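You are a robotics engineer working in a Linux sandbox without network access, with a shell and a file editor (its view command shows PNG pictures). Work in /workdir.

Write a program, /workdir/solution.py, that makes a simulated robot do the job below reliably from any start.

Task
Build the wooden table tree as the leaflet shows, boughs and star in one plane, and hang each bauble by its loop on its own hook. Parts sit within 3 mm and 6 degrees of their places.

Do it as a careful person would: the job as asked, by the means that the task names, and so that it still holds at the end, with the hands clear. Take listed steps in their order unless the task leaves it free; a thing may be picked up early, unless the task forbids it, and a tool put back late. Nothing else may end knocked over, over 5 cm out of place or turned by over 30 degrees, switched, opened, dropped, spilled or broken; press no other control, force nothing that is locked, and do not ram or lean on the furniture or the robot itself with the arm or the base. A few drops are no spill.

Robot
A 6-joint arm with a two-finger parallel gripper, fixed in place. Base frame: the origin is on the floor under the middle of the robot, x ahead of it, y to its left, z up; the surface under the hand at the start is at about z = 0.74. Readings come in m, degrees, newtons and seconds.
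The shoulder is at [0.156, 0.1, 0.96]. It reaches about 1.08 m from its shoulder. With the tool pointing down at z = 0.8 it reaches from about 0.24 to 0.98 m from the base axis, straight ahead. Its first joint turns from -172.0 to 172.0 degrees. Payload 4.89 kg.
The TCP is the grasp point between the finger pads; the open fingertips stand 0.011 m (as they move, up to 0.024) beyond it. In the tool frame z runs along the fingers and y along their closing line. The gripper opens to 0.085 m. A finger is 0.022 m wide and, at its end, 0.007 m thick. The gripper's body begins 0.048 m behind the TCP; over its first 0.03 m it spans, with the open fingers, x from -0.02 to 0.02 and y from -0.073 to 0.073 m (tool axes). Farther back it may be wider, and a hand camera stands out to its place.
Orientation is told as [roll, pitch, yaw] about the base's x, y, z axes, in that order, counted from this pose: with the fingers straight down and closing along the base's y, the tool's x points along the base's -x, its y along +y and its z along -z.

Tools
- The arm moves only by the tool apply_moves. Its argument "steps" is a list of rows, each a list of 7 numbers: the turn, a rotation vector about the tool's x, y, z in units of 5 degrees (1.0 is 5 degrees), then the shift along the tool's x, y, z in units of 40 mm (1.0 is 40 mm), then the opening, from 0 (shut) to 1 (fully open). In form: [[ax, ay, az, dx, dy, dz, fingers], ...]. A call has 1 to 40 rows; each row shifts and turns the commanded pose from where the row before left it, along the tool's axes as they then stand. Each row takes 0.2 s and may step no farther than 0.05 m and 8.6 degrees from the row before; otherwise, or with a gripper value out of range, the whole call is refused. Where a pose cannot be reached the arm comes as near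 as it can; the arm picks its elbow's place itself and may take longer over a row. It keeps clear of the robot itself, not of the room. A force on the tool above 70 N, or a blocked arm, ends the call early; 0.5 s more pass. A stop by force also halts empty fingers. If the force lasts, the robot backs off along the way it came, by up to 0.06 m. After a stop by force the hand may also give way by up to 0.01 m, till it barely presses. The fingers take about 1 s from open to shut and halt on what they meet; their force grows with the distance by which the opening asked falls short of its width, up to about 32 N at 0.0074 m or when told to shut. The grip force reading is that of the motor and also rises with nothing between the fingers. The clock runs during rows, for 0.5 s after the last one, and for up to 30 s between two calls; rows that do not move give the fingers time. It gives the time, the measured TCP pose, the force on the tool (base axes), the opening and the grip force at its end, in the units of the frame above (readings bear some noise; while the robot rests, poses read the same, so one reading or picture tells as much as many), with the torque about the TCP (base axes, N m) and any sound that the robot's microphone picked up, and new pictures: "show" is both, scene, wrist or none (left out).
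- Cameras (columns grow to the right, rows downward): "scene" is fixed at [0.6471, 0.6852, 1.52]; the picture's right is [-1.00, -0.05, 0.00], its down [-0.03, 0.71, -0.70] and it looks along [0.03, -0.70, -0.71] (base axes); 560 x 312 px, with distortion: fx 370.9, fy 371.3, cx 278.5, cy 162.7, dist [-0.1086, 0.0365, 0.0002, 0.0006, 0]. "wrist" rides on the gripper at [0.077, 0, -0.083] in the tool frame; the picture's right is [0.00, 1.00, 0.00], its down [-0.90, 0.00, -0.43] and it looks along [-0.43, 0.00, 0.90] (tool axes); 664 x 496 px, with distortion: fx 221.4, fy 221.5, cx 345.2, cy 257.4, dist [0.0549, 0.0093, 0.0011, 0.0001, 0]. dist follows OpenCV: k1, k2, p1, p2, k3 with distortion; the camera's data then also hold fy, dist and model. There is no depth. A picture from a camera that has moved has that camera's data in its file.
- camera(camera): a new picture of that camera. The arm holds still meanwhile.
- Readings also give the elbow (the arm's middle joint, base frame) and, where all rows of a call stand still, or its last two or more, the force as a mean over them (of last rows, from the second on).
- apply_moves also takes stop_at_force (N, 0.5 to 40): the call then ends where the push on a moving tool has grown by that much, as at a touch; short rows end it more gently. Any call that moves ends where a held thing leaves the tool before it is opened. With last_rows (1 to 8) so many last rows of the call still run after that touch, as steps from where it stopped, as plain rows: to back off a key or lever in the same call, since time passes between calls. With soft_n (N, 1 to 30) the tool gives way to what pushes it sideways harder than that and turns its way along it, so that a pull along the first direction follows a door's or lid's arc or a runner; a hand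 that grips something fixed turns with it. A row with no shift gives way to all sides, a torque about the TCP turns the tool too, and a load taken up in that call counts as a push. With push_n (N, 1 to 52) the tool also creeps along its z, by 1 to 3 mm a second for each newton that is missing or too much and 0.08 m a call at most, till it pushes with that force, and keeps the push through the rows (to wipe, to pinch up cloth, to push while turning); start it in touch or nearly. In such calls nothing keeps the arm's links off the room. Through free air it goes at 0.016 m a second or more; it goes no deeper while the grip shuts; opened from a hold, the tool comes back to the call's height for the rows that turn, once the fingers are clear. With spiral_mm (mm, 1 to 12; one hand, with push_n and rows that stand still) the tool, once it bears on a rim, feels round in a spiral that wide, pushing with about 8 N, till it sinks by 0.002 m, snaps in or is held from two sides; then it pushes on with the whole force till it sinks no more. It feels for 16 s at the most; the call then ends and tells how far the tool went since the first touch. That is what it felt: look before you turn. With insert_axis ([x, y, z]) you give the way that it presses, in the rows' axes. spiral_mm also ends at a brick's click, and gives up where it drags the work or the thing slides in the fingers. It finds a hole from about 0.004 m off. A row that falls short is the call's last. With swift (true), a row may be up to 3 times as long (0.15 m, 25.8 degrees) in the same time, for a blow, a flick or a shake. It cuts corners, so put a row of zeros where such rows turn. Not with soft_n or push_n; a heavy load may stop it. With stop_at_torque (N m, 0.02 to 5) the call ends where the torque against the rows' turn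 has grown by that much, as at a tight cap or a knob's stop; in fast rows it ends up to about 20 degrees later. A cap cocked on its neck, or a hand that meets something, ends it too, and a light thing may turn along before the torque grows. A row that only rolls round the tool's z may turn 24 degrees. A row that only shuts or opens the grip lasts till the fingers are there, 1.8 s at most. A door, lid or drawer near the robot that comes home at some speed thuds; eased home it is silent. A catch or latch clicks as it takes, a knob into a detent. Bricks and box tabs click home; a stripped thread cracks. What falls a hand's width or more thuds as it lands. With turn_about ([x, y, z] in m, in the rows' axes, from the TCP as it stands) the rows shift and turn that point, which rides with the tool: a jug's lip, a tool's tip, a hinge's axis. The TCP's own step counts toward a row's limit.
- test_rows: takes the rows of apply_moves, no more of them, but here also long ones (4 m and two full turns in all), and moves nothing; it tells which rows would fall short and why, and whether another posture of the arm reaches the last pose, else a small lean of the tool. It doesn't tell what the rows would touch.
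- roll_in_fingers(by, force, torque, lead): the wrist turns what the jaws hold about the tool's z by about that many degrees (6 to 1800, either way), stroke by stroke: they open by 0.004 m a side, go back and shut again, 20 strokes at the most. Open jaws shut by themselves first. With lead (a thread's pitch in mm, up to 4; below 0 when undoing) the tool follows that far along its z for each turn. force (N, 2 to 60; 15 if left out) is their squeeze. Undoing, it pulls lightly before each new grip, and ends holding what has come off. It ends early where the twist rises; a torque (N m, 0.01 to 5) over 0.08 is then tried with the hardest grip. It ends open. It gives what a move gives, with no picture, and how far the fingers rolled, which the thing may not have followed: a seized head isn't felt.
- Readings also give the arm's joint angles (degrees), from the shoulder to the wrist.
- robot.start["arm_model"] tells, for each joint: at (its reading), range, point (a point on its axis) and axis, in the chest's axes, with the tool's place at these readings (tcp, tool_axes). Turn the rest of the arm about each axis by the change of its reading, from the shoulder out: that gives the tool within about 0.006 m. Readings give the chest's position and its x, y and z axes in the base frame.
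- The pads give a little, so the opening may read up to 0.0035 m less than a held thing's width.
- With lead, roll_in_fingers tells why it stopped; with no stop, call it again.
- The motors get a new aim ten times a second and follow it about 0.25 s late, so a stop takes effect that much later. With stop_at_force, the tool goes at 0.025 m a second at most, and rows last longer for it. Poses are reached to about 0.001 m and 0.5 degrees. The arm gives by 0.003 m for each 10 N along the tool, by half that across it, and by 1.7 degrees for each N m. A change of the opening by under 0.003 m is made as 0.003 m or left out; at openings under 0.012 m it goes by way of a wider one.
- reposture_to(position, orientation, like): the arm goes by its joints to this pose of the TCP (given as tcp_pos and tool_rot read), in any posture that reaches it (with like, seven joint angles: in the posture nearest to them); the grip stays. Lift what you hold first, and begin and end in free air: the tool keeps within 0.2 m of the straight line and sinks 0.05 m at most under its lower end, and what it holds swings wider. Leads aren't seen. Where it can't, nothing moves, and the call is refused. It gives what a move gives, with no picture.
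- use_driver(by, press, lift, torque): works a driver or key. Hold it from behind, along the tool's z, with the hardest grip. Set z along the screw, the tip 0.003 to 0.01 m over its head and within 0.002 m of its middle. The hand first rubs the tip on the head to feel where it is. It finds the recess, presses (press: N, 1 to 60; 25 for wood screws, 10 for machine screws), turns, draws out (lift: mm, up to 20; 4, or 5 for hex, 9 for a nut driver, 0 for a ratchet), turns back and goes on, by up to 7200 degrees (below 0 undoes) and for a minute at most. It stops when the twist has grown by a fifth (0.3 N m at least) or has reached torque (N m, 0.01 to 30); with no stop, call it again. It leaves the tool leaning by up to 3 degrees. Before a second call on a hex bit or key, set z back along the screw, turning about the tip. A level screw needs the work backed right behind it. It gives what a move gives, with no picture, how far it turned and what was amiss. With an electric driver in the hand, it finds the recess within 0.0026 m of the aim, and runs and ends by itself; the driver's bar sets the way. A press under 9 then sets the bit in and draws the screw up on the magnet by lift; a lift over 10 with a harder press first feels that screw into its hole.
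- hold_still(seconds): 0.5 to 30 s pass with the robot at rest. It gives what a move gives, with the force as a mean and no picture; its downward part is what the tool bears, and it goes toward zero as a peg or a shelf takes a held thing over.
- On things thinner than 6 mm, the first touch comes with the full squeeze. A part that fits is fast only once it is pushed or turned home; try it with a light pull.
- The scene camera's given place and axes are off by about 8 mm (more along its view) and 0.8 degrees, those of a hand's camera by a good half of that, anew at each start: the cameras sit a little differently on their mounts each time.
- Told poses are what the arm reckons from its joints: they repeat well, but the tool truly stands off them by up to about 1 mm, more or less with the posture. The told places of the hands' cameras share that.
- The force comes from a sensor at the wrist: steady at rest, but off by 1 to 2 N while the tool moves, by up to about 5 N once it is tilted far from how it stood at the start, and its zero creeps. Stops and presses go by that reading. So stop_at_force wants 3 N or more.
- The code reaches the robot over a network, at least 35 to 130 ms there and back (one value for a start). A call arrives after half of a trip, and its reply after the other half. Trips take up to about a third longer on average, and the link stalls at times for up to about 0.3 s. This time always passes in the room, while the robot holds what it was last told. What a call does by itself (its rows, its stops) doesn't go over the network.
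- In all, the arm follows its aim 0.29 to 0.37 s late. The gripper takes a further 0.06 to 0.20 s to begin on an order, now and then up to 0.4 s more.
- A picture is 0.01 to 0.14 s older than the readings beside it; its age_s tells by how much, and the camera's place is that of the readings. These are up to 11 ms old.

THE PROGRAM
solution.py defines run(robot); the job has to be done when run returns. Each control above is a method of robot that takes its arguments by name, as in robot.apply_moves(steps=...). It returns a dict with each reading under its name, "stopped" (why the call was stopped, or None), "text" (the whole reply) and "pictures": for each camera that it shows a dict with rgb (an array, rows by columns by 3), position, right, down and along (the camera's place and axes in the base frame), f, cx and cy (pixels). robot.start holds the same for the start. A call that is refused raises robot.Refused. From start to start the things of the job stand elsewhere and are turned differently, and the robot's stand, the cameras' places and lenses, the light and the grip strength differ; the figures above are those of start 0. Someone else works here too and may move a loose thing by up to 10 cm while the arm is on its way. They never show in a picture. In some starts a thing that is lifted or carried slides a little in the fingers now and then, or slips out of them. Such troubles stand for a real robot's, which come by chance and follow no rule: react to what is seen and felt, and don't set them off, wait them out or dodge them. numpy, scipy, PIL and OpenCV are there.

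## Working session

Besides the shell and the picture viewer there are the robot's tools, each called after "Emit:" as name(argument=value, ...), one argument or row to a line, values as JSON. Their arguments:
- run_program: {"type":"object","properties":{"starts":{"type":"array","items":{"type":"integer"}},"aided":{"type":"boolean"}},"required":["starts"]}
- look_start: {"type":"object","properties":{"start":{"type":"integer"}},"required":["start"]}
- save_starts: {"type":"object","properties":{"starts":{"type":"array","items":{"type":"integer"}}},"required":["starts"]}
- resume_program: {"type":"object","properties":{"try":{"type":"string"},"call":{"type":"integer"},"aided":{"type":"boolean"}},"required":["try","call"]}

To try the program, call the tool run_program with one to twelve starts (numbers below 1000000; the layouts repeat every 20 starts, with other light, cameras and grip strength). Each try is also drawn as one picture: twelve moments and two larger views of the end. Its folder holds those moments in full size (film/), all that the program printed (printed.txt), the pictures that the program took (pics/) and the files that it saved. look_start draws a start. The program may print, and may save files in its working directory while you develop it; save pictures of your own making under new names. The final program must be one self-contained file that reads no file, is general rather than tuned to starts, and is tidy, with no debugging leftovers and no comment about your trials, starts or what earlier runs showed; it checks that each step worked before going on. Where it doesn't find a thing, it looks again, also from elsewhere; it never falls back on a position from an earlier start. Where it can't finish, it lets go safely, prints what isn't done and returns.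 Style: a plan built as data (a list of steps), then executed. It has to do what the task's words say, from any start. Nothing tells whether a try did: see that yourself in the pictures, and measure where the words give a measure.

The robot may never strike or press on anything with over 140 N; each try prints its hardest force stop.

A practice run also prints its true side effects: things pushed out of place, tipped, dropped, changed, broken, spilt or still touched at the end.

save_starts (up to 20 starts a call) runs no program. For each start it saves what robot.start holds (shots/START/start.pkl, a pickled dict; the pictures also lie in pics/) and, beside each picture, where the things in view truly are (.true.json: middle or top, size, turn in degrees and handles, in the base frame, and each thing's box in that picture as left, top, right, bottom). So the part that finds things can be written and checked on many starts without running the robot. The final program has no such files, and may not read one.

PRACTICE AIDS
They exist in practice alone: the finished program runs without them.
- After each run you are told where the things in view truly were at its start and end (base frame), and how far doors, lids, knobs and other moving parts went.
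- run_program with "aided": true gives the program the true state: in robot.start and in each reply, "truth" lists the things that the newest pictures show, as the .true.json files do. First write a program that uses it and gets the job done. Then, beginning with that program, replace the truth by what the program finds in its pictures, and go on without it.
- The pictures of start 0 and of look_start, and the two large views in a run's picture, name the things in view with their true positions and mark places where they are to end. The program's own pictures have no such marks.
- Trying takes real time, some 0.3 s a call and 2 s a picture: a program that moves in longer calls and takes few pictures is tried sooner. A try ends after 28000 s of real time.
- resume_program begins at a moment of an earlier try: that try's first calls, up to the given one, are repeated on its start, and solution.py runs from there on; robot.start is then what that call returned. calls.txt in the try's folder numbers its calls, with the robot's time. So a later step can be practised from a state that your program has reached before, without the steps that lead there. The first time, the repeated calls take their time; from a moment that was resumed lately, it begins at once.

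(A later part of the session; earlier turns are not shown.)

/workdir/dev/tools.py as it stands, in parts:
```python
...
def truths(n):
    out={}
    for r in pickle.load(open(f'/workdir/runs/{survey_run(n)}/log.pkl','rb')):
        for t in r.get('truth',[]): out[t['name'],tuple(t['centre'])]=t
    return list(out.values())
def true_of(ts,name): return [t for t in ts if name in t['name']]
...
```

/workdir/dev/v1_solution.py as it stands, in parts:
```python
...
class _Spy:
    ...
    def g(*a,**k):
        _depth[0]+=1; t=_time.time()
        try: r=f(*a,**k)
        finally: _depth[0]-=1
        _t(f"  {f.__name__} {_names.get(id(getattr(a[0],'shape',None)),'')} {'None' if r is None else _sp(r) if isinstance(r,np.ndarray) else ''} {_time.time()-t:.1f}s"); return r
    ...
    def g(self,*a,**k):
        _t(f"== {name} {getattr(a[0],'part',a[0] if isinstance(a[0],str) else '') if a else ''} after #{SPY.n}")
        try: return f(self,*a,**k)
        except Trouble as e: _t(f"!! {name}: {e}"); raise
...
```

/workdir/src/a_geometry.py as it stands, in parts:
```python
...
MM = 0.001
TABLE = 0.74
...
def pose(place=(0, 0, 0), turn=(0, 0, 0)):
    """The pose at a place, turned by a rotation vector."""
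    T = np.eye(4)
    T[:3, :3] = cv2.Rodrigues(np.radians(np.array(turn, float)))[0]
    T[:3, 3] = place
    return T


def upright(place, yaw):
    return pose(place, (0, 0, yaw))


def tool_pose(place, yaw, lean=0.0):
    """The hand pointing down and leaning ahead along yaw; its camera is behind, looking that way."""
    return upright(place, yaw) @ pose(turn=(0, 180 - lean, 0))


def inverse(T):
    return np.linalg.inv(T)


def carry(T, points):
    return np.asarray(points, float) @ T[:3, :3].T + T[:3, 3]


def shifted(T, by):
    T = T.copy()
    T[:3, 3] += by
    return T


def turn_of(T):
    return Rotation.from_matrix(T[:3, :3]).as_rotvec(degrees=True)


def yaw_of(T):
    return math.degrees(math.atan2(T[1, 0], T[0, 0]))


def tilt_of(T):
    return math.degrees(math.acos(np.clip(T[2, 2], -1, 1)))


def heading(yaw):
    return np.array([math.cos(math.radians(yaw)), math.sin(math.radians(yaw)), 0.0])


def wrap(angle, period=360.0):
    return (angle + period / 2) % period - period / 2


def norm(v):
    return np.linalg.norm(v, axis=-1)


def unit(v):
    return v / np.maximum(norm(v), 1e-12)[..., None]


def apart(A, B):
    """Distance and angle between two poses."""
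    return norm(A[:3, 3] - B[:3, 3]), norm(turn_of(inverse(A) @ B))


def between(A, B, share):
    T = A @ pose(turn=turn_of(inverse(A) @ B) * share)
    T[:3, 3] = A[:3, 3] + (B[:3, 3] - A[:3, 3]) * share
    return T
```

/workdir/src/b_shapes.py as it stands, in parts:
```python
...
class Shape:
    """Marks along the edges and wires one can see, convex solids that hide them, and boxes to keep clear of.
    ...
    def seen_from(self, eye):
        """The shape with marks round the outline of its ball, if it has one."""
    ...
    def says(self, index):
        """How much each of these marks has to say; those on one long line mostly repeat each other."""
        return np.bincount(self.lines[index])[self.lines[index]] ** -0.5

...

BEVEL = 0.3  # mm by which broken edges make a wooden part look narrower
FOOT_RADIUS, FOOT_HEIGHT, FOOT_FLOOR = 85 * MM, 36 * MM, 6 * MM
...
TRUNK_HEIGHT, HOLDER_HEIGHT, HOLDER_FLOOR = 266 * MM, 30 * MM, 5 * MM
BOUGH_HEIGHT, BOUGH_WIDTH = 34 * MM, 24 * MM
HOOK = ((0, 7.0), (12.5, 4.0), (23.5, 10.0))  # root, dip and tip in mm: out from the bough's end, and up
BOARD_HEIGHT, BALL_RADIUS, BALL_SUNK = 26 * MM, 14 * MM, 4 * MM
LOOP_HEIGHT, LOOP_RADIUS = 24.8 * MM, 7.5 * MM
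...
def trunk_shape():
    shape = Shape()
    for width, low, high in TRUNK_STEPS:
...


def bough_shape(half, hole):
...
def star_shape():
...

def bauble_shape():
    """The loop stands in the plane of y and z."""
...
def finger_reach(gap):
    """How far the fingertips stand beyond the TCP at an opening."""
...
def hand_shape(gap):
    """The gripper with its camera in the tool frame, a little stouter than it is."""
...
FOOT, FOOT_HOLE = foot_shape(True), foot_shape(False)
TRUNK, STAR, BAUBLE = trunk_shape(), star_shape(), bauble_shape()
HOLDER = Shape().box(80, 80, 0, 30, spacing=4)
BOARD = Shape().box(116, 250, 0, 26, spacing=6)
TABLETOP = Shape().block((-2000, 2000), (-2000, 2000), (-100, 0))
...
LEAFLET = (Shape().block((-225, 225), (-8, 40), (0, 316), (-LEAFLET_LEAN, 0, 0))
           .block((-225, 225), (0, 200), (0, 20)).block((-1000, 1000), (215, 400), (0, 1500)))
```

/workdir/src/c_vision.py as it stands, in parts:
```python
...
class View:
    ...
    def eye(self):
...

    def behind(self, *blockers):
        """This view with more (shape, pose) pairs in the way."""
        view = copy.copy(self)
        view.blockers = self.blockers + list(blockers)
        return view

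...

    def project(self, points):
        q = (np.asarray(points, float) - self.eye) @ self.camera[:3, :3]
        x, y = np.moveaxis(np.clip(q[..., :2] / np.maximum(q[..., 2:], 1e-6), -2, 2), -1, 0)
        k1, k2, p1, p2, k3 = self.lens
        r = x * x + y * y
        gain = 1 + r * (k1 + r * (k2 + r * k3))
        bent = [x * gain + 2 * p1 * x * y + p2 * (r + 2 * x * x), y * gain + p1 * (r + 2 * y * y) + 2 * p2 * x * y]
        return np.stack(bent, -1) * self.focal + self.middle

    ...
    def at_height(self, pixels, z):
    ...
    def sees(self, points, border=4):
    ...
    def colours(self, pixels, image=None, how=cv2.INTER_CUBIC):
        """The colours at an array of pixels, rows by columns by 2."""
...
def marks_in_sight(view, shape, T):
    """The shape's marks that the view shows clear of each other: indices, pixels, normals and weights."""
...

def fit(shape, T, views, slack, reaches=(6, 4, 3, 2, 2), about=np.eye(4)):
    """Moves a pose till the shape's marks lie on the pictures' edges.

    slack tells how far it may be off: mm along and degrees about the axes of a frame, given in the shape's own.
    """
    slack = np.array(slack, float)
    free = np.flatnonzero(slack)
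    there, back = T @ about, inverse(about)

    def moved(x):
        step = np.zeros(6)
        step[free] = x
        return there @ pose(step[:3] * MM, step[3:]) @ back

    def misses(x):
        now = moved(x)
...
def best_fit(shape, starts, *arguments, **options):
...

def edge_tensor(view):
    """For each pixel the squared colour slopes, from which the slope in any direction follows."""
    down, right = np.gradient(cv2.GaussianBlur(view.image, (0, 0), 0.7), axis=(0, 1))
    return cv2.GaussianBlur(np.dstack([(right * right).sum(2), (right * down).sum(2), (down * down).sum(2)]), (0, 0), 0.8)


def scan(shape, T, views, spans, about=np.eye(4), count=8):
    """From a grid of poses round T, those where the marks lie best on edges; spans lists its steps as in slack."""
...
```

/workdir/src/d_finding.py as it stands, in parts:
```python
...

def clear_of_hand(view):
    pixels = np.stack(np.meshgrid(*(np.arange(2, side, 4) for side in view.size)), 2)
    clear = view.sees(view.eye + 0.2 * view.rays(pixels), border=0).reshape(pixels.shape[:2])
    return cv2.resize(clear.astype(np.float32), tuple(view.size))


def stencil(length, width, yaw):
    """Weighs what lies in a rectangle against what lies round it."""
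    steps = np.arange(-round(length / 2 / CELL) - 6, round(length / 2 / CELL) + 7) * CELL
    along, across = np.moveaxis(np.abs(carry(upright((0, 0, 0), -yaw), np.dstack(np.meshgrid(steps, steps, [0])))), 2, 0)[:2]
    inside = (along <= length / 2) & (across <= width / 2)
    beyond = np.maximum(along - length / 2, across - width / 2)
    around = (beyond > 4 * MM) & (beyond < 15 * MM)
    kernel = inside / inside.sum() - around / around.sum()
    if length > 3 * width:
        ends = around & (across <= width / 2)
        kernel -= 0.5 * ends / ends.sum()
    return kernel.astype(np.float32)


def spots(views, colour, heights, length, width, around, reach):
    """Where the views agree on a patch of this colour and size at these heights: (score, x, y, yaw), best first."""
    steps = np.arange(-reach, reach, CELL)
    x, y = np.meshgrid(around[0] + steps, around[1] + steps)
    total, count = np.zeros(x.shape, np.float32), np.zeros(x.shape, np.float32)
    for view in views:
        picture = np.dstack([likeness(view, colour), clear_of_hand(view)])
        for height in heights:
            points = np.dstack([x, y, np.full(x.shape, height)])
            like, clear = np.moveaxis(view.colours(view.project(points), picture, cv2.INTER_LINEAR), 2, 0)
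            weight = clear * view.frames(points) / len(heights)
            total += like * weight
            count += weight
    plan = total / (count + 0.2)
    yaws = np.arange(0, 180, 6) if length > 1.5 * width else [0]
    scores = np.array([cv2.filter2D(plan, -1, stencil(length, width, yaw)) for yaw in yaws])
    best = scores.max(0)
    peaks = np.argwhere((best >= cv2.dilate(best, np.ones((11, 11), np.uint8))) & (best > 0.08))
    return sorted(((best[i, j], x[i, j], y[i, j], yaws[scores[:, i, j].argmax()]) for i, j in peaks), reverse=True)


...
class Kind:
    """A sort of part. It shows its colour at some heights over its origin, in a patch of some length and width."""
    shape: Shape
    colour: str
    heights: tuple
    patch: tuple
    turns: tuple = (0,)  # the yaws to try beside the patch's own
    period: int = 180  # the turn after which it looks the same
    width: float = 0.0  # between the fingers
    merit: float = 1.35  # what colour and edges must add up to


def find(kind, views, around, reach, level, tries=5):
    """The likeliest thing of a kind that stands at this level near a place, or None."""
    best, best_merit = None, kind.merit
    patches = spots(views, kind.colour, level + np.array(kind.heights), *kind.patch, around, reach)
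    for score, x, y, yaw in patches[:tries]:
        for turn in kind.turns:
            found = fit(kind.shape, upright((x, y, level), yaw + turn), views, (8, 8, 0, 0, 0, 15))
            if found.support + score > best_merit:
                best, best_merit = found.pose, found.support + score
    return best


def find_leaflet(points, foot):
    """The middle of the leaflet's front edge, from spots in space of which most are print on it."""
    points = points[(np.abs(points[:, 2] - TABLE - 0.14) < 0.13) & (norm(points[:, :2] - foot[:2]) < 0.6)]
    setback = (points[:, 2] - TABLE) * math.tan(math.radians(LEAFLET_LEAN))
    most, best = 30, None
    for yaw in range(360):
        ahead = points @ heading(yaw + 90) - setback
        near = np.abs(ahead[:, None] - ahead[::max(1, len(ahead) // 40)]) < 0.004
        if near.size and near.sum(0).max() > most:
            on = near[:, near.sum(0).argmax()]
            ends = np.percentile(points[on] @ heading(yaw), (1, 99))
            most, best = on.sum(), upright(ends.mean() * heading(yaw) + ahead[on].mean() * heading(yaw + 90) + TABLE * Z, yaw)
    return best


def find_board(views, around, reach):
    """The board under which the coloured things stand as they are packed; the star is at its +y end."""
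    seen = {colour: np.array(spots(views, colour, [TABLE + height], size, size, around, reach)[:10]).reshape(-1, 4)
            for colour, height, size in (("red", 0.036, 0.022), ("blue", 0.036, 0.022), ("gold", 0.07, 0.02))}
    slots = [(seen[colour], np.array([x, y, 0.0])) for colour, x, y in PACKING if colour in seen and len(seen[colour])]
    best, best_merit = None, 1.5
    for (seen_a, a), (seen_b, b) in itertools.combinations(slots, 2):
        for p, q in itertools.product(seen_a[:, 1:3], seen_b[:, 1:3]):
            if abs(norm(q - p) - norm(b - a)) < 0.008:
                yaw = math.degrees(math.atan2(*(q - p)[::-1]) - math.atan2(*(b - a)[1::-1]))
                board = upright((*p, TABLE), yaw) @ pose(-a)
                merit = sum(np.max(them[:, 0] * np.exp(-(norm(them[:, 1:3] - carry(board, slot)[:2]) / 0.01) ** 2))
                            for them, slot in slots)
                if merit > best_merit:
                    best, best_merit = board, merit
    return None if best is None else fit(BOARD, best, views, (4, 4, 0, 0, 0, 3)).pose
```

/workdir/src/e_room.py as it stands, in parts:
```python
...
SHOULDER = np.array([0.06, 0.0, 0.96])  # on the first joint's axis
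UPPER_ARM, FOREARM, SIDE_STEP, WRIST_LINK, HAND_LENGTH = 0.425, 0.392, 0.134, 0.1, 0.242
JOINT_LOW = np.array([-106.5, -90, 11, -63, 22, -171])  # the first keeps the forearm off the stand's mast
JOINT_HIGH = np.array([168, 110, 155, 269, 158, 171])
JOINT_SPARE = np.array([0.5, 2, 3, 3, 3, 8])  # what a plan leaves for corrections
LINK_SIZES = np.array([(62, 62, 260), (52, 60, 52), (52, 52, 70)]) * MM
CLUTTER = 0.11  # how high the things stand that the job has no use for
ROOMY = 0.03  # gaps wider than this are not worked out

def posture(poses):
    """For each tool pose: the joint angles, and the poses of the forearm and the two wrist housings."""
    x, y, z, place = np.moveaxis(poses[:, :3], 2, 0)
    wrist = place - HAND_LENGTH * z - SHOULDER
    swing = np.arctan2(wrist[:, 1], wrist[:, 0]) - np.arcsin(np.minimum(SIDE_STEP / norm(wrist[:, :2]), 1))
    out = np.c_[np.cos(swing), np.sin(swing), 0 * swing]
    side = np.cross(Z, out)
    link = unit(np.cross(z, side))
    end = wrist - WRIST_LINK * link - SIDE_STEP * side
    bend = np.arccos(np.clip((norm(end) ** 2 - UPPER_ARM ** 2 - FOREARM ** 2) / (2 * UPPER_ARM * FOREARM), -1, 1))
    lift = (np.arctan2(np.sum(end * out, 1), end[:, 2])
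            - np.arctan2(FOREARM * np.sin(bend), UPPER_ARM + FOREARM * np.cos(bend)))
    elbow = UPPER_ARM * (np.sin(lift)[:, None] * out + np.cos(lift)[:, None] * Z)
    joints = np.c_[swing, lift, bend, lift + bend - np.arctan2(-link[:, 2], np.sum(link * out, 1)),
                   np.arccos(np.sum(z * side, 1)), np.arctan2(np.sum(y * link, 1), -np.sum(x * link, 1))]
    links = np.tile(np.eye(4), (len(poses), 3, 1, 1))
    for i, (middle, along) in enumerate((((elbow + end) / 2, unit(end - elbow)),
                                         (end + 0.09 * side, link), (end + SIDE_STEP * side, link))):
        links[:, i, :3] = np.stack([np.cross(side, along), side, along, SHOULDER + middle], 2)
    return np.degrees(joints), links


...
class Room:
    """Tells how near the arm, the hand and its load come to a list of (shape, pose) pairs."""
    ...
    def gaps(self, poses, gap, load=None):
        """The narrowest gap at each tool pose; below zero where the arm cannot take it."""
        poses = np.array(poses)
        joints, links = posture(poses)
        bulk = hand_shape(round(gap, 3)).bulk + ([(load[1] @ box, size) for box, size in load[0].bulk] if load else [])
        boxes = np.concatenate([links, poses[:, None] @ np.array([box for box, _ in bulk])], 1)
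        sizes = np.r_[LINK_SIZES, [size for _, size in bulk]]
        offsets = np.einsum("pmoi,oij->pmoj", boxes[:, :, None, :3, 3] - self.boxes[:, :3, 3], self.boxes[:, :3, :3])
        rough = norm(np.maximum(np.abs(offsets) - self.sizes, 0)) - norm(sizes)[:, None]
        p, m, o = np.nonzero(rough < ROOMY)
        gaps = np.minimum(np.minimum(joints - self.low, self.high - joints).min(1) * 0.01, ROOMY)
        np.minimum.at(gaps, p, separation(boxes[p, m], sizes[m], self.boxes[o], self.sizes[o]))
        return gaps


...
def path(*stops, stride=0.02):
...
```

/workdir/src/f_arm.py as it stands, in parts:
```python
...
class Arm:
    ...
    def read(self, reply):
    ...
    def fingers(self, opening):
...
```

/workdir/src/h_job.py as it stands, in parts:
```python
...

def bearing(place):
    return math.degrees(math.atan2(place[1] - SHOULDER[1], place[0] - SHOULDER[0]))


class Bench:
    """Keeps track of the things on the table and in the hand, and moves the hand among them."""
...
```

```bash
cd /workdir; python3 - <<'EOF'
def sub(p,*pairs):
    s=open(p).read()
    for a,b in pairs:
        assert s.count(a)==1,(p,a,s.count(a))
        s=s.replace(a,b)
    open(p,'w').write(s)

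sub('src/a_geometry.py',
('''def between(A, B, share):
    T = A @ pose(turn=turn_of(inverse(A) @ B) * share)
    T[:3, 3] = A[:3, 3] + (B[:3, 3] - A[:3, 3]) * share
    return T
''','''def is_near(A, B, distance, angle):
    return np.all(np.less(apart(A, B), (distance, angle)))
'''),
('''def tilt_of(T):''','''def azimuth(way):
    return math.degrees(math.atan2(way[1], way[0]))


def tilt_of(T):'''),
('''def yaw_of(T):
    return math.degrees(math.atan2(T[1, 0], T[0, 0]))


''',''),
('''def tilt_of(T):''','''def yaw_of(T):
    return azimuth(T[:3, 0])


def tilt_of(T):'''))

sub('src/b_shapes.py',
('''BEVEL = 0.3''','''def joined(parts):
    """One shape with the marks and solids of these (shape, pose) pairs."""
    whole = Shape()
    for shape, T in parts:
        whole.lines = np.r_[whole.lines, shape.lines + len(whole.points)]
        whole.points = np.r_[whole.points, carry(T, shape.points)]
        whole.tangents = np.r_[whole.tangents, shape.tangents @ T[:3, :3].T]
        whole.radii = np.r_[whole.radii, shape.radii]
        whole.solids += [planes @ inverse(T) for planes in shape.solids]
    return whole


def resting(shape, T, level):
    """The pose moved up or down till the shape rests at a level."""
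    lowest = min(carry(T, shape.points)[:, 2].min(), T[2, 3] - shape.ball if shape.ball else math.inf)
    return shifted(T, (level - lowest) * Z)


BEVEL = 0.3'''),
('TRUNK, STAR, BAUBLE = trunk_shape(), star_shape(), bauble_shape()','TRUNK, STAR, BAUBLE, BALL = trunk_shape(), star_shape(), bauble_shape(), Shape(BALL_RADIUS)'),
('BOUGH_HEIGHT, BOUGH_WIDTH = 34 * MM, 24 * MM\n','BOUGH_HEIGHT, BOUGH_WIDTH = 34 * MM, 24 * MM\nSTAR_SPAN, STAR_ARMS = 56.6 * MM, 52.4 * MM  # across the tips of its arms, and how high they are\n'))

s=open('src/c_vision.py').read()
a=s.index('def edge_tensor')
s=s[:a]+'''def scan(shape, starts, views, spans, about=None, count=8):
    """From grids of poses round the starts, those where the marks lie best on edges; spans is ordered as a fit's slack."""
    grid = np.stack(np.meshgrid(*(np.atleast_1d(span) for span in spans), indexing="ij"), -1)
    steps = np.tile(np.eye(4), (grid[..., 0].size, 1, 1))
    steps[:, :3, :3] = Rotation.from_rotvec(grid.reshape(-1, 6)[:, 3:], degrees=True).as_matrix()
    steps[:, :3, 3] = grid.reshape(-1, 6)[:, :3] * MM
    peaks = []
    for T in starts:
        frame = T if about is None else about
        poses, scores = frame @ steps @ inverse(frame) @ T, np.zeros(len(steps))
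        for view in views:
            outline = shape.seen_from(carry(inverse(T), view.eye))
            index, _, normals, weights = (column[::2] for column in marks_in_sight(view, outline, T))
            if len(index):
                points = (poses[:, :3, :3] @ outline.points[index].T + poses[:, :3, 3:]).swapaxes(1, 2)
                tensor = view.colours(view.project(points), view.edges, cv2.INTER_LINEAR)
                x, y = normals.T
                slope = np.sqrt(np.abs(np.sum(tensor * np.c_[x * x, 2 * x * y, y * y], 2)))
                scores += (slope / (slope + 5) - 0.35) @ (weights * outline.says(index))
        tops = scores >= maximum_filter(scores.reshape(grid.shape[:-1]), 3).ravel()
        peaks += zip(scores[tops], poses[tops])
    return [T for _, T in heapq.nlargest(count, peaks, key=lambda peak: peak[0])]
'''
open('src/c_vision.py','w').write(s)
sub('src/c_vision.py',
('''    def behind(self, *blockers):''','''    @functools.cached_property
    def edges(self):
        """For each pixel the squared colour slopes, from which the slope in any direction follows."""
        down, right = np.gradient(cv2.GaussianBlur(self.image, (0, 0), 0.7), axis=(0, 1))
        return cv2.GaussianBlur(np.dstack([(right * right).sum(2), (right * down).sum(2), (down * down).sum(2)]), (0, 0), 0.8)

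    def behind(self, *blockers):'''),
('''    def project(self, points):''','''    def foreseen(self, tool, gap):
        """A view that tells what would be in sight with the hand at another pose and opening."""
        view = copy.copy(self)
        view.camera, view.tool = tool @ inverse(self.tool) @ self.camera, tool
        view.blockers = [(hand_shape(round(gap, 3)), tool)]
        return view

    def project(self, points):'''),
('about=np.eye(4)):\n    """Moves','about=None):\n    """Moves'),
("the axes of a frame, given in the shape's own.","the axes of a frame, by default the shape's own."),
("there, back = T @ about, inverse(about)","frame = T if about is None else about\n    local = inverse(frame) @ T"),
("return there @ pose(step[:3] * MM, step[3:]) @ back","return frame @ pose(step[:3] * MM, step[3:]) @ local"))

sub('src/e_room.py',
('JOINT_HIGH = np.array([168, 110, 155, 269, 158, 171])','JOINT_HIGH = np.array([168, 110, 155, 245, 145, 171])'),
('LINK_SIZES =','''MAST = (20, -13)  # with the first joint above and the second below these, the elbow meets the mast
WRIST_NEAREST = 0.26  # to the first joint's axis
LINK_SIZES ='''),
('''        gaps = np.minimum(np.minimum(joints - self.low, self.high - joints).min(1) * 0.01, ROOMY)
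''','''        leeway = np.c_[joints - self.low, self.high - joints, np.maximum(MAST[0] - joints[:, 0], joints[:, 1] - MAST[1])]
        wrists = norm((poses[:, :3, 3] - HAND_LENGTH * poses[:, :3, 2] - SHOULDER)[:, :2])
        gaps = np.minimum(np.minimum(leeway.min(1) * 0.01, wrists - WRIST_NEAREST), ROOMY)
'''),
('''def posture(poses):''','''def bearing(place):
    return azimuth(place - SHOULDER)


def posture(poses):'''))

s=open('src/d_finding.py').read()
a=s.index('def clear_of_hand'); b=s.index('def stencil')
s=s[:a]+'''def in_sight(view, height):
    """For each pixel, whether nothing known stands between the camera and this height."""
    pixels = np.stack(np.meshgrid(*(np.arange(2, side, 4) for side in view.size)), 2)
    clear = view.sees(view.at_height(pixels, height), border=0).reshape(pixels.shape[:2])
    return cv2.resize(cv2.erode(clear.astype(np.float32), np.ones((3, 3))), tuple(view.size))


'''+s[b:]
open('src/d_finding.py','w').write(s)
sub('src/d_finding.py',
('clear_of_hand(view)])','in_sight(view, min(heights))])'),
('''    merit: float = 1.35  # what colour and edges must add up to


def find(kind, views, around, reach, level, tries=5):''','''    merit: float = 1.35  # what colour and edges must add up to
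    slack: tuple = (5, 5, 0.3, 0, 0, 5)  # how far off it may stand once it has been found
    middle: float = 0.0  # the height of its middle over its origin
    fallen_patch: tuple = ()
    rests: tuple = ()  # the turns in which it may lie after a fall, with a long patch along x


def find(kind, views, around, reach, level, tries=5, sure=True):'''),
('''"""The likeliest thing of a kind that stands at this level near a place, or None."""''','''"""The likeliest thing of a kind that stands at this level near a place, or None; sure tells if the camera is checked."""'''),
('views, (8, 8, 0, 0, 0, 15))','views, (8, 8, 0 if sure else 6, 0, 0, 15))'),
('''def find_leaflet(''','''def sightings(kind, views, levels, around, reach):
    """Where a fallen thing of a kind may lie, best first: poses on the surface under it, with x along its patch."""
    found = [(score, upright((x, y, level), yaw)) for level in levels
             for score, x, y, yaw in spots(views, kind.colour, [level + 0.015], *kind.fallen_patch, around, reach)]
    distinct = []
    for score, T in sorted(found, key=lambda sighting: -sighting[0]):
        if score > 0.2 and all(apart(T, other)[0] > 0.05 for other in distinct):
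            distinct.append(T)
    return distinct


def fit_fallen(kind, views, spot):
    """How a thing of a kind lies at a spot where it has been sighted."""
    shape, middle = kind.shape, shifted(spot, 0.015 * Z)
    yaws = (0, 180) if kind.fallen_patch[0] > 1.5 * kind.fallen_patch[1] else range(0, 360, 15)
    starts = [resting(shape, middle @ pose(turn=yaw * Z) @ pose(turn=tilt) @ pose(-kind.middle * Z, spin * Z), spot[2, 3])
              for yaw in yaws for tilt, spin in kind.rests]
    spans = (np.arange(-12, 13, 3), np.arange(-6, 7, 2), np.arange(-3, 16, 3), 0, np.arange(-10, 11, 5), (-4, 0, 4))
    if shape.ball:
        ball = best_fit(BALL, scan(BALL, [middle], views, (*spans[:3], 0, 0, 0)), views, (3, 3, 3, 0, 0, 0)).pose
        starts, spans = [shifted(T, (ball - T)[:3, 3]) for T in starts], np.zeros(6)
    return best_fit(shape, scan(shape, starts, views, spans, middle, 16), views, (3, 3, 3, 10, 10, 10), (4, 3, 2, 2), middle)


def find_leaflet('''),
("yaw = math.degrees(math.atan2(*(q - p)[::-1]) - math.atan2(*(b - a)[1::-1]))\n                board = upright((*p, TABLE), yaw) @ pose(-a)","board = upright((*p, TABLE), azimuth(q - p) - azimuth(b - a)) @ pose(-a)"),
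("rests: tuple = ()  # the turns in which it may lie after a fall, with a long patch along x","rests: tuple = ()  # how it may lie after a fall, a long patch along x: a tilt, and a spin about its own z"))
EOF
cat > src/g_plan.py <<'EOF'


# ---------------------------------------------------------------- the plan

BOUGH_HALVES = {"long bough": 112, "medium bough": 80, "short bough": 48}
BAUBLE_BOUGHS = {"red": "long bough", "silver": "medium bough", "blue": "short bough"}
HANGING = HOOK[1][1] * MM + 1.9 * MM - LOOP_RADIUS - LOOP_HEIGHT  # a hung ball's height over its bough's underside

KINDS = {
    "foot": Kind(FOOT, "dark", (FOOT_HEIGHT,), (0.018, 0.018), (0, 45), 90, merit=1.5),
    "trunk": Kind(TRUNK, "brown", (0.035, 0.055, 0.085, 0.115, 0.145), (0.014, 0.014), (0, 30, 60), 90, 0.016, 1.05,
                  slack=(4, 4, 0, 0.7, 0.7, 5), middle=0.13, fallen_patch=(0.26, 0.014), rests=((92 * Y, 0),)),
    "star": Kind(STAR, "gold", (0.04, 0.05), (0.04, 0.014), (0, -25, 25), 180, 0.014, 1.25,
                 slack=(5, 5, 0.4, 0.5, 0.5, 6), middle=0.04, fallen_patch=(0.034, 0.034), rests=((90 * X, 0),)),
    **{name: Kind(bough_shape(half, hole), "green", (0.017,), (2 * half * MM, BOUGH_WIDTH), width=BOUGH_WIDTH,
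                  middle=0.017, fallen_patch=(2 * half * MM, BOUGH_WIDTH), rests=((0 * X, 0), (90 * X, 0), (180 * X, 0)))
       for (name, half), hole in zip(BOUGH_HALVES.items(), (16.8, 12.8, 8.8))},
    **{f"{colour} bauble {number}": Kind(BAUBLE, colour, (0.0,), (0.022, 0.022), (0, 60, 120), 180, 0.028, 1.0,
                                         slack=(4, 4, 0.7, 4, 4, 15), fallen_patch=(0.022, 0.022),
                                         rests=tuple((tilt * Y, spin) for tilt in (10, 35, 60, 85, 110) for spin in (0, 60, 120)))
       for colour in BAUBLE_BOUGHS for number in (1, 2)},
}


@dataclasses.dataclass(frozen=True)
class Step:
    """Bring a part to a place in the frame of what takes it: "seat" it, "hang" it or "lay" it back."""
    action: str
    part: str
    onto: str
    place: tuple
    top: float = 0.0  # the height in that frame above which it is free
    mouth: float = 0.0  # the height from which on it is a close fit
    yaw: float = 0.0


PLAN = [
    Step("seat", "trunk", "foot", (0, 0, FOOT_FLOOR), FOOT_HEIGHT, FOOT_HEIGHT),
    Step("seat", "long bough", "trunk", (0, 0, 82 * MM), TRUNK_HEIGHT, 146 * MM),
    Step("seat", "medium bough", "trunk", (0, 0, 146 * MM), TRUNK_HEIGHT, 210 * MM),
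    Step("seat", "short bough", "trunk", (0, 0, 210 * MM), TRUNK_HEIGHT, TRUNK_HEIGHT),
    Step("seat", "star", "trunk", (0, 0, 210 * MM + BOUGH_HEIGHT), TRUNK_HEIGHT, TRUNK_HEIGHT),
] + [
    Step("hang", f"{colour} bauble {number}", bough, (side * (BOUGH_HALVES[bough] + HOOK[1][0]) * MM, 0, HANGING))
    for colour, bough in BAUBLE_BOUGHS.items() for number, side in ((1, 1), (2, -1))
]


# ---------------------------------------------------------------- how to hold a part and bring it to its place

PADS = 12 * MM * Z  # the middle of the finger pads in the tool frame
PAD_HALF = 11 * MM
FALLEN = 20  # a part that tilts by more than this does not stand


@dataclasses.dataclass(frozen=True)
class Grip:
    """A way to hold a part: the tool's pose in the part's frame, and the width between the fingers."""
    cost: float
    tool: np.ndarray
    width: float


def pinching(point, yaw, lean, depth, width):
    """The tool pose that has a point well between the pads, and the fingertips no more than a depth below it."""
    inset = depth / (abs(math.sin(math.radians(lean))) + math.cos(math.radians(lean)))
    return tool_pose(point, yaw, lean) @ pose((np.sign(lean) * (inset - PAD_HALF), 0, inset - finger_reach(width)))


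def standing_grips(kind):
    """(cost, tool pose in the part's frame) with the fingers closing along the part's y."""
    if kind.shape is TRUNK:
        return [((lean - 48) / 15, tool_pose((0, 0, 0.115), 0, lean)) for lean in (48, 56, 64)]
    if kind.shape is STAR:
        return [(abs(lean - 25) / 20, tool_pose((0, 0, 0.056), 0, lean)) for lean in (0, 12, 25, 37, 48)]
    ways = []
    for lean, back, roll in itertools.product(range(10, 56, 5), np.arange(0, 0.3 * kind.patch[0], 0.008), (0, -10, 10, -18, 18)):
        tips = pose((-back, 0, (2.5 + 0.5 * abs(roll)) * MM + PAD_HALF * math.sin(math.radians(lean))), roll * X)
        ways.append((abs(lean - 28) / 25 + (back / 0.04) ** 2 + abs(roll) / 5,
                     tips @ tool_pose((0, 0, 0), 0, lean) @ pose(-finger_reach(kind.width) * Z)))
    return ways


def fallen_grips(kind, T):
    """(cost, tool pose, width) for a wooden part that has fallen over.

    Trunk and star are taken so that the hand can stand them up. A bough is taken high, to be tipped back.
    """
    if kind.shape is TRUNK or kind.shape is STAR:
        height, depth, width = (0.115, 6 * MM, kind.width) if kind.shape is TRUNK else (STAR_ARMS, 5 * MM, STAR_SPAN)
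        return [(abs(lean + 38) / 15, pinching(carry(T, height * Z), azimuth(T[:3, 2]), lean, depth, width), width)
                for lean in range(-46, -13, 8)]
    width, height = (BOUGH_HEIGHT, BOUGH_WIDTH) if tilt_of(T) < 135 else (BOUGH_WIDTH, BOUGH_HEIGHT)
    top = carry(T, kind.middle * Z) + height / 2 * Z
    return [(0.0, pinching(top, yaw_of(T) + turn, 0, 7 * MM, width), width) for turn in (0, 180)]


def bauble_grips(kind, T):
    """(cost, tool pose, width); best is a hand that leans ahead under the loop, and looks through it."""
    ways, standing = [], tilt_of(T) < 60
    ideals = [T @ tool_pose((0, 0, 0), yaw, 28) for yaw in (0, 180)]
    for yaw, lean in itertools.product(range(0, 360, 15), range(10, 56, 5) if standing else range(-55, 26, 10)):
        tool = pinching(T[:3, 3], yaw_of(T) + yaw, lean, BALL_RADIUS - BALL_SUNK - 1.5 * MM, kind.width)
        if abs(T[:3, 2] @ tool[:3, 1]) < 0.45:
            ways.append((min(apart(tool, ideal)[1] for ideal in ideals) / 15, tool, kind.width))
    return ways


def grips(kind, T):
    """The ways to take a part that is at a pose."""
    if kind.shape is BAUBLE:
        ways = bauble_grips(kind, T)
    elif tilt_of(T) > FALLEN:
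        ways = fallen_grips(kind, T)
    else:
        ways = [(cost, T @ pose(turn=yaw * Z) @ tool, kind.width)
                for cost, tool in standing_grips(kind) for yaw in range(0, 360, kind.period)]
    return [Grip(cost + awkwardness(tool), inverse(T) @ tool, width) for cost, tool, width in ways]


def awkwardness(tools):
    """A small cost that favours a hand which faces away from the robot."""
    return 0.05 * (1 + np.sum(unit(tools[..., :2, 0]) * unit(tools[..., :2, 3] - SHOULDER[:2]), -1))


def squared(kind, held):
    """A part's pose in the tool frame once the fingers have pressed it straight between them."""
    if kind.shape is not BAUBLE:
        across = held[:3, np.abs(held[1, :3]).argmax()]
        held = pose(PADS, np.degrees(np.cross(across, np.sign(across[1]) * Y))) @ pose(-PADS) @ held
    return shifted(held, -carry(held, kind.middle * Z)[1] * Y)


@functools.cache
def attitudes(step):
    """The ways a part may come to its place: their costs, and its poses in the frame of what takes it."""
    kind, home = KINDS[step.part], upright(step.place, step.yaw)
    if step.action == "hang":
        ways = [((yaw / 16) ** 2 + (pitch / 14) ** 2 + (roll / 18) ** 2,
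                 home @ pose(LOOP_HEIGHT * Z, (side + yaw) * Z) @ pose(turn=roll * X) @ pose(turn=pitch * Y) @ pose(-LOOP_HEIGHT * Z))
                for side in (0, 180) for yaw in range(-36, 37, 12) for pitch in range(-20, 21, 10) for roll in range(-32, 33, 8)]
    elif step.action == "lay" and kind.shape is BAUBLE:
        ways = [(abs(wrap(yaw, 180)) / 45 + tilt / 8 + lift / 3, home @ pose(lift * MM * Z, tilt * heading(axis)) @ pose(turn=yaw * Z))
                for yaw in range(0, 360, 15) for lift in (2, 6) for tilt in (0, 12, 24, 36) for axis in range(0, 360, 45 if tilt else 360)]
    elif step.action == "lay" and step.part in BOUGH_HALVES:
        ways = [(abs(wrap(yaw, 180)) / 45 + math.hypot(x, y) / 0.05 + abs(roll) / 30 + lift / 6,
                 resting(kind.shape, home @ upright((x, y, 0), yaw) @ pose(turn=roll * X), lift * MM))
                for yaw in range(0, 360, 20) for x, y in itertools.product((-0.06, 0, 0.06), repeat=2)
                for roll in (0, -32, 32, -135, 135) for lift in (1, 6)]
    else:
        ways = [(0.0, home @ pose(turn=yaw * Z)) for yaw in range(0, 360, kind.period)]
    return tuple(np.array(column) for column in zip(*ways))


def lead_in(step, attitude):
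    """The part's poses from in front of its place into it, in the frame of what takes it."""
    if step.action != "hang":
        return [shifted(attitude, (step.top + 0.03 - step.place[2]) * Z), attitude]
    out = np.sign(step.place[0]) * X
    run, rise = (np.array(HOOK[2]) - HOOK[1]) * MM
    at_tip = shifted(attitude, run * out + (rise + LOOP_RADIUS - 1.9 * MM) * Z)
    threaded = shifted(attitude, -2 * MM * out + (LOOP_RADIUS - 1.4 * MM) * Z)
    return [shifted(at_tip, 0.02 * out + 2 * MM * Z), at_tip, threaded, shifted(attitude, -2 * MM * out + 1.5 * MM * Z)]


def backed_off(tool):
    return tool @ pose((0, 0, -0.06))


def hover(grasp, kind):
    """Where the open hand waits before it closes in on a part."""
    return backed_off(grasp) if kind.shape is TRUNK or grasp[2, 0] > 0.05 else shifted(grasp, 0.05 * Z)


def opening_for(kind, width):
    return width + (0.014 if kind.shape is BAUBLE else 0.02)


def release_for(step, width):
    return width + 0.005 if step.action == "lay" else opening_for(KINDS[step.part], width)


def best_way(step, things, holds):
    """The cheapest (cost, grip, attitude) that is clear from the pick-up to the retreat, or None.

    things maps names to (shape, pose); if the part is not among them, it is in the hand already.
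    """
    kind, frame, in_hand = KINDS[step.part], things[step.onto][1], step.part not in things
    room = Room([thing for name, thing in things.items() if name != step.part], 0.4 if in_hand else 1.0)
    beside = Room([thing for name, thing in things.items() if name not in (step.part, step.onto)])
    costs, arrivals = attitudes(step)
    tools = np.array([hold.tool if in_hand else inverse(squared(kind, inverse(hold.tool))) for hold in holds])
    ends = frame @ arrivals @ tools[:, None]

    @functools.cache
    def can_take(j):
        grasp = things[step.part][1] @ holds[j].tool
        return (room.gaps(path(hover(grasp, kind), grasp), opening_for(kind, holds[j].width)).min() > MM / 2
                and room.gaps(path(grasp, shifted(grasp, 0.05 * Z)), holds[j].width).min() > MM / 2)

    @functools.cache
    def can_end(j):
        return room.gaps(ends[j], holds[j].width) > MM

    def can_bring(j, k, pivot=0):
        tool, width = tools[j] @ pose(PADS, pivot * Y) @ pose(-PADS), holds[j].width
        way = path(*[frame @ T @ tool for T in lead_in(step, arrivals[k])])
        return (room.gaps(path(way[-1], backed_off(way[-1])), release_for(step, width)).min() > MM
                and room.gaps(way, width).min() > MM
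                and beside.gaps(pose(3 * MM * Z) @ way, width, (kind.shape, inverse(tool))).min() > MM)

    totals = np.array([hold.cost for hold in holds])[:, None] + costs + awkwardness(ends)
    best = None
    for j, k in zip(*np.unravel_index(np.argsort(totals, None), totals.shape)):
        if best and totals[j, k] > best[0]:
            break
        if (in_hand or can_take(j)) and can_end(j)[k] and can_bring(j, k):
            # it counts against a grip if it would not do after the part has swung a little in the fingers
            tight = step.action == "seat" and not in_hand and not (can_bring(j, k, -9) and can_bring(j, k, 9))
            if not best or totals[j, k] + tight < best[0]:
                best = totals[j, k] + tight, holds[j], arrivals[k]
    return best
EOF
cat > dev/t16.py <<'EOF'
exec(open('/workdir/dev/tools.py').read())
import time
def world(n):
    ts=truths(n); g=lambda name,z,i=0:upright((*true_of(ts,name)[i]['centre'][:2],z),true_of(ts,name)[i]['yaw'])
    W={'table':(TABLETOP,pose((0,0,TABLE))),'leaflet':(LEAFLET,g('leaflet',TABLE)@pose((0,-.0997,0))),'foot':(FOOT,g('foot',TABLE)),'board':(BOARD,g('board',TABLE)),'holder':(HOLDER,g('stepped',TABLE)),'trunk':(TRUNK,g('stepped',.745)),'star':(STAR,g('star',.766))}
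    for b in BOUGH_HALVES: W[b]=(KINDS[b].shape,g(b.split()[0],TABLE))
    for c in BAUBLE_BOUGHS:
        for i in (0,1): W[f'{c} bauble {i+1}']=(BAUBLE,g('looped '+c,.776,i))
    return W
def lean(G): return round(180-tilt_of(G))
if __name__=='__main__':
  for n in range(int(sys.argv[1]),20,2):
    best=None
    for plane in (0,90):
        W=world(n); out=f'{n:2d} {plane:2d} '; t0=time.time(); tot=0
        for s in PLAN:
            k=KINDS[s.part]; w=best_way(s,W,grips(k,W[s.part][1])); tot+=100 if w is None else w[0]**2
            out+=(' --      ' if w is None else f'{w[0]:4.1f}({lean(w[1].tool)}'+(f',{-w[1].tool[0,3]*1000:.0f})' if 'bough' in s.part else ')'))
            W[s.part]=(k.shape,W[s.onto][1]@upright(s.place,plane if s.part=='trunk' else 0))
        out+=f' {time.time()-t0:.1f}s'
        if best is None or tot<best[0]: best=(tot,out)
    print(best[1])
EOF
python3 dev/t16.py 0 > /tmp/o0 & python3 dev/t16.py 1 > /tmp/o1; wait; sort -n /tmp/o0 /tmp/o1
```

```text
 0 90  0.1(48) 0.7(40,-32) 1.3(30,-20) 0.2(30,-12) 0.1(25) 0.2(30) 0.2(30) 0.2(30) 0.2(30) 0.2(30) 0.2(30) 2.8s
 1  0  0.0(48) 0.7(40,32) 0.5(35,30) 0.2(30,12) 0.0(25) 0.9(20) 0.4(30) 0.4(30) 0.2(30) 0.4(30) 0.2(30) 3.2s
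 2  0  0.0(48) 0.7(40,32) 0.5(35,30) 0.1(30,12) 0.1(25) 0.8(20) 0.2(30) 0.2(30) 0.2(30) 0.2(30) 0.2(30) 3.4s
 3 90  0.0(48) 2.6(41,-24) 0.5(35,30) 0.1(30,12) 0.0(25) 0.2(30) 3.2(25) 0.2(30) 0.5(25) 0.2(30) 0.3(25) 17.0s
 4 90  0.0(48) 0.7(45,-17) 0.5(35,30) 0.1(30,12) 0.1(25) 0.2(30) 0.2(30) 0.2(30) 0.2(30) 0.2(30) 0.2(30) 3.5s
 5  0  0.0(48) 0.7(35,38) 0.5(35,30) 0.1(30,-12) 0.1(25) 0.6(20) 0.3(30) 0.3(25) 0.3(30) 0.2(30) 0.3(30) 2.6s
 6 90  0.0(48) 0.7(40,32) 0.5(35,-30) 0.1(30,12) 0.0(25) 0.6(25) 0.3(25) 0.5(30) 0.2(30) 0.5(30) 0.2(30) 3.3s
 7 90  0.0(48) 0.7(40,-32) 0.5(35,30) 0.2(30,-12) 0.1(25) 0.4(30) 0.2(30) 0.4(30) 0.2(30) 0.2(30) 0.2(30) 3.2s
 8  0  0.0(48) 0.7(40,32) 0.5(35,30) 0.1(30,12) 0.0(25) 0.2(30) 1.9(45) 0.2(30) 0.3(30) 0.2(30) 0.2(30) 4.9s
 9 90  0.0(48) 0.7(40,32) 0.5(35,30) 0.1(30,12) 0.0(25) 2.4(25) 0.2(30) 0.3(30) 0.2(30) 0.3(30) 0.2(30) 8.5s
10 90  0.0(48) 0.7(40,32) 0.5(35,-30) 0.2(30,-12) 0.1(25) 1.4(35) 0.7(30) 0.3(30) 0.2(30) 0.3(30) 0.2(30) 6.7s
11 90  0.0(48) 0.7(40,32) 0.5(35,30) 0.1(30,-12) 0.1(25) 0.8(30) 0.2(30) 0.2(30) 0.2(30) 0.2(30) 0.2(30) 3.1s
12 90  0.0(48) 0.7(40,32) 0.5(35,30) 0.1(30,12) 0.1(25) 0.3(25) 0.2(30) 0.3(30) 0.2(30) 0.3(30) 0.2(30) 3.3s
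13  0  0.0(48) 0.8(30,-44) 0.5(35,30) 0.2(30,20) 1.3(0) 0.5(25) 0.2(30) 0.2(30) 0.2(30) 1.3(30) 0.2(30) 2.6s
14  0  0.0(48) 0.7(40,32) 0.5(35,-30) 0.2(30,20) 0.1(25) 0.2(30) 0.2(30) 0.2(30) 0.2(30) 0.2(30) 0.2(30) 3.0s
15 90  0.0(48) 0.7(40,-32) 0.5(35,-30) 2.2(31,12) 0.1(25) 0.5(30) 0.2(30) 0.5(30) 0.2(30) 0.2(30) 0.2(30) 2.5s
16 90  0.0(48) 0.7(40,-32) 0.5(35,30) 0.1(30,12) 0.0(25) 0.2(30) 0.9(30) 0.2(30) 0.2(30) 0.2(30) 0.2(30) 2.5s
17  0  0.0(48) 0.7(40,32) 0.6(40,24) 0.1(30,-12) 0.1(25) 0.2(30) 0.2(30) 0.2(30) 0.2(30) 0.3(30) 0.3(30) 2.3s
18 90  0.0(48) 0.7(40,32) 0.5(35,30) 0.2(30,-12) 0.1(25) 0.8(30) 0.2(30) 0.5(30) 0.2(30) 0.3(30) 0.2(30) 2.9s
19  0  0.0(48) 0.7(40,32) 0.5(35,30) 0.1(30,-12) 0.1(25) 0.6(35) 0.2(30) 0.5(25) 0.2(30) 0.3(30) 0.2(30) 2.5s
```

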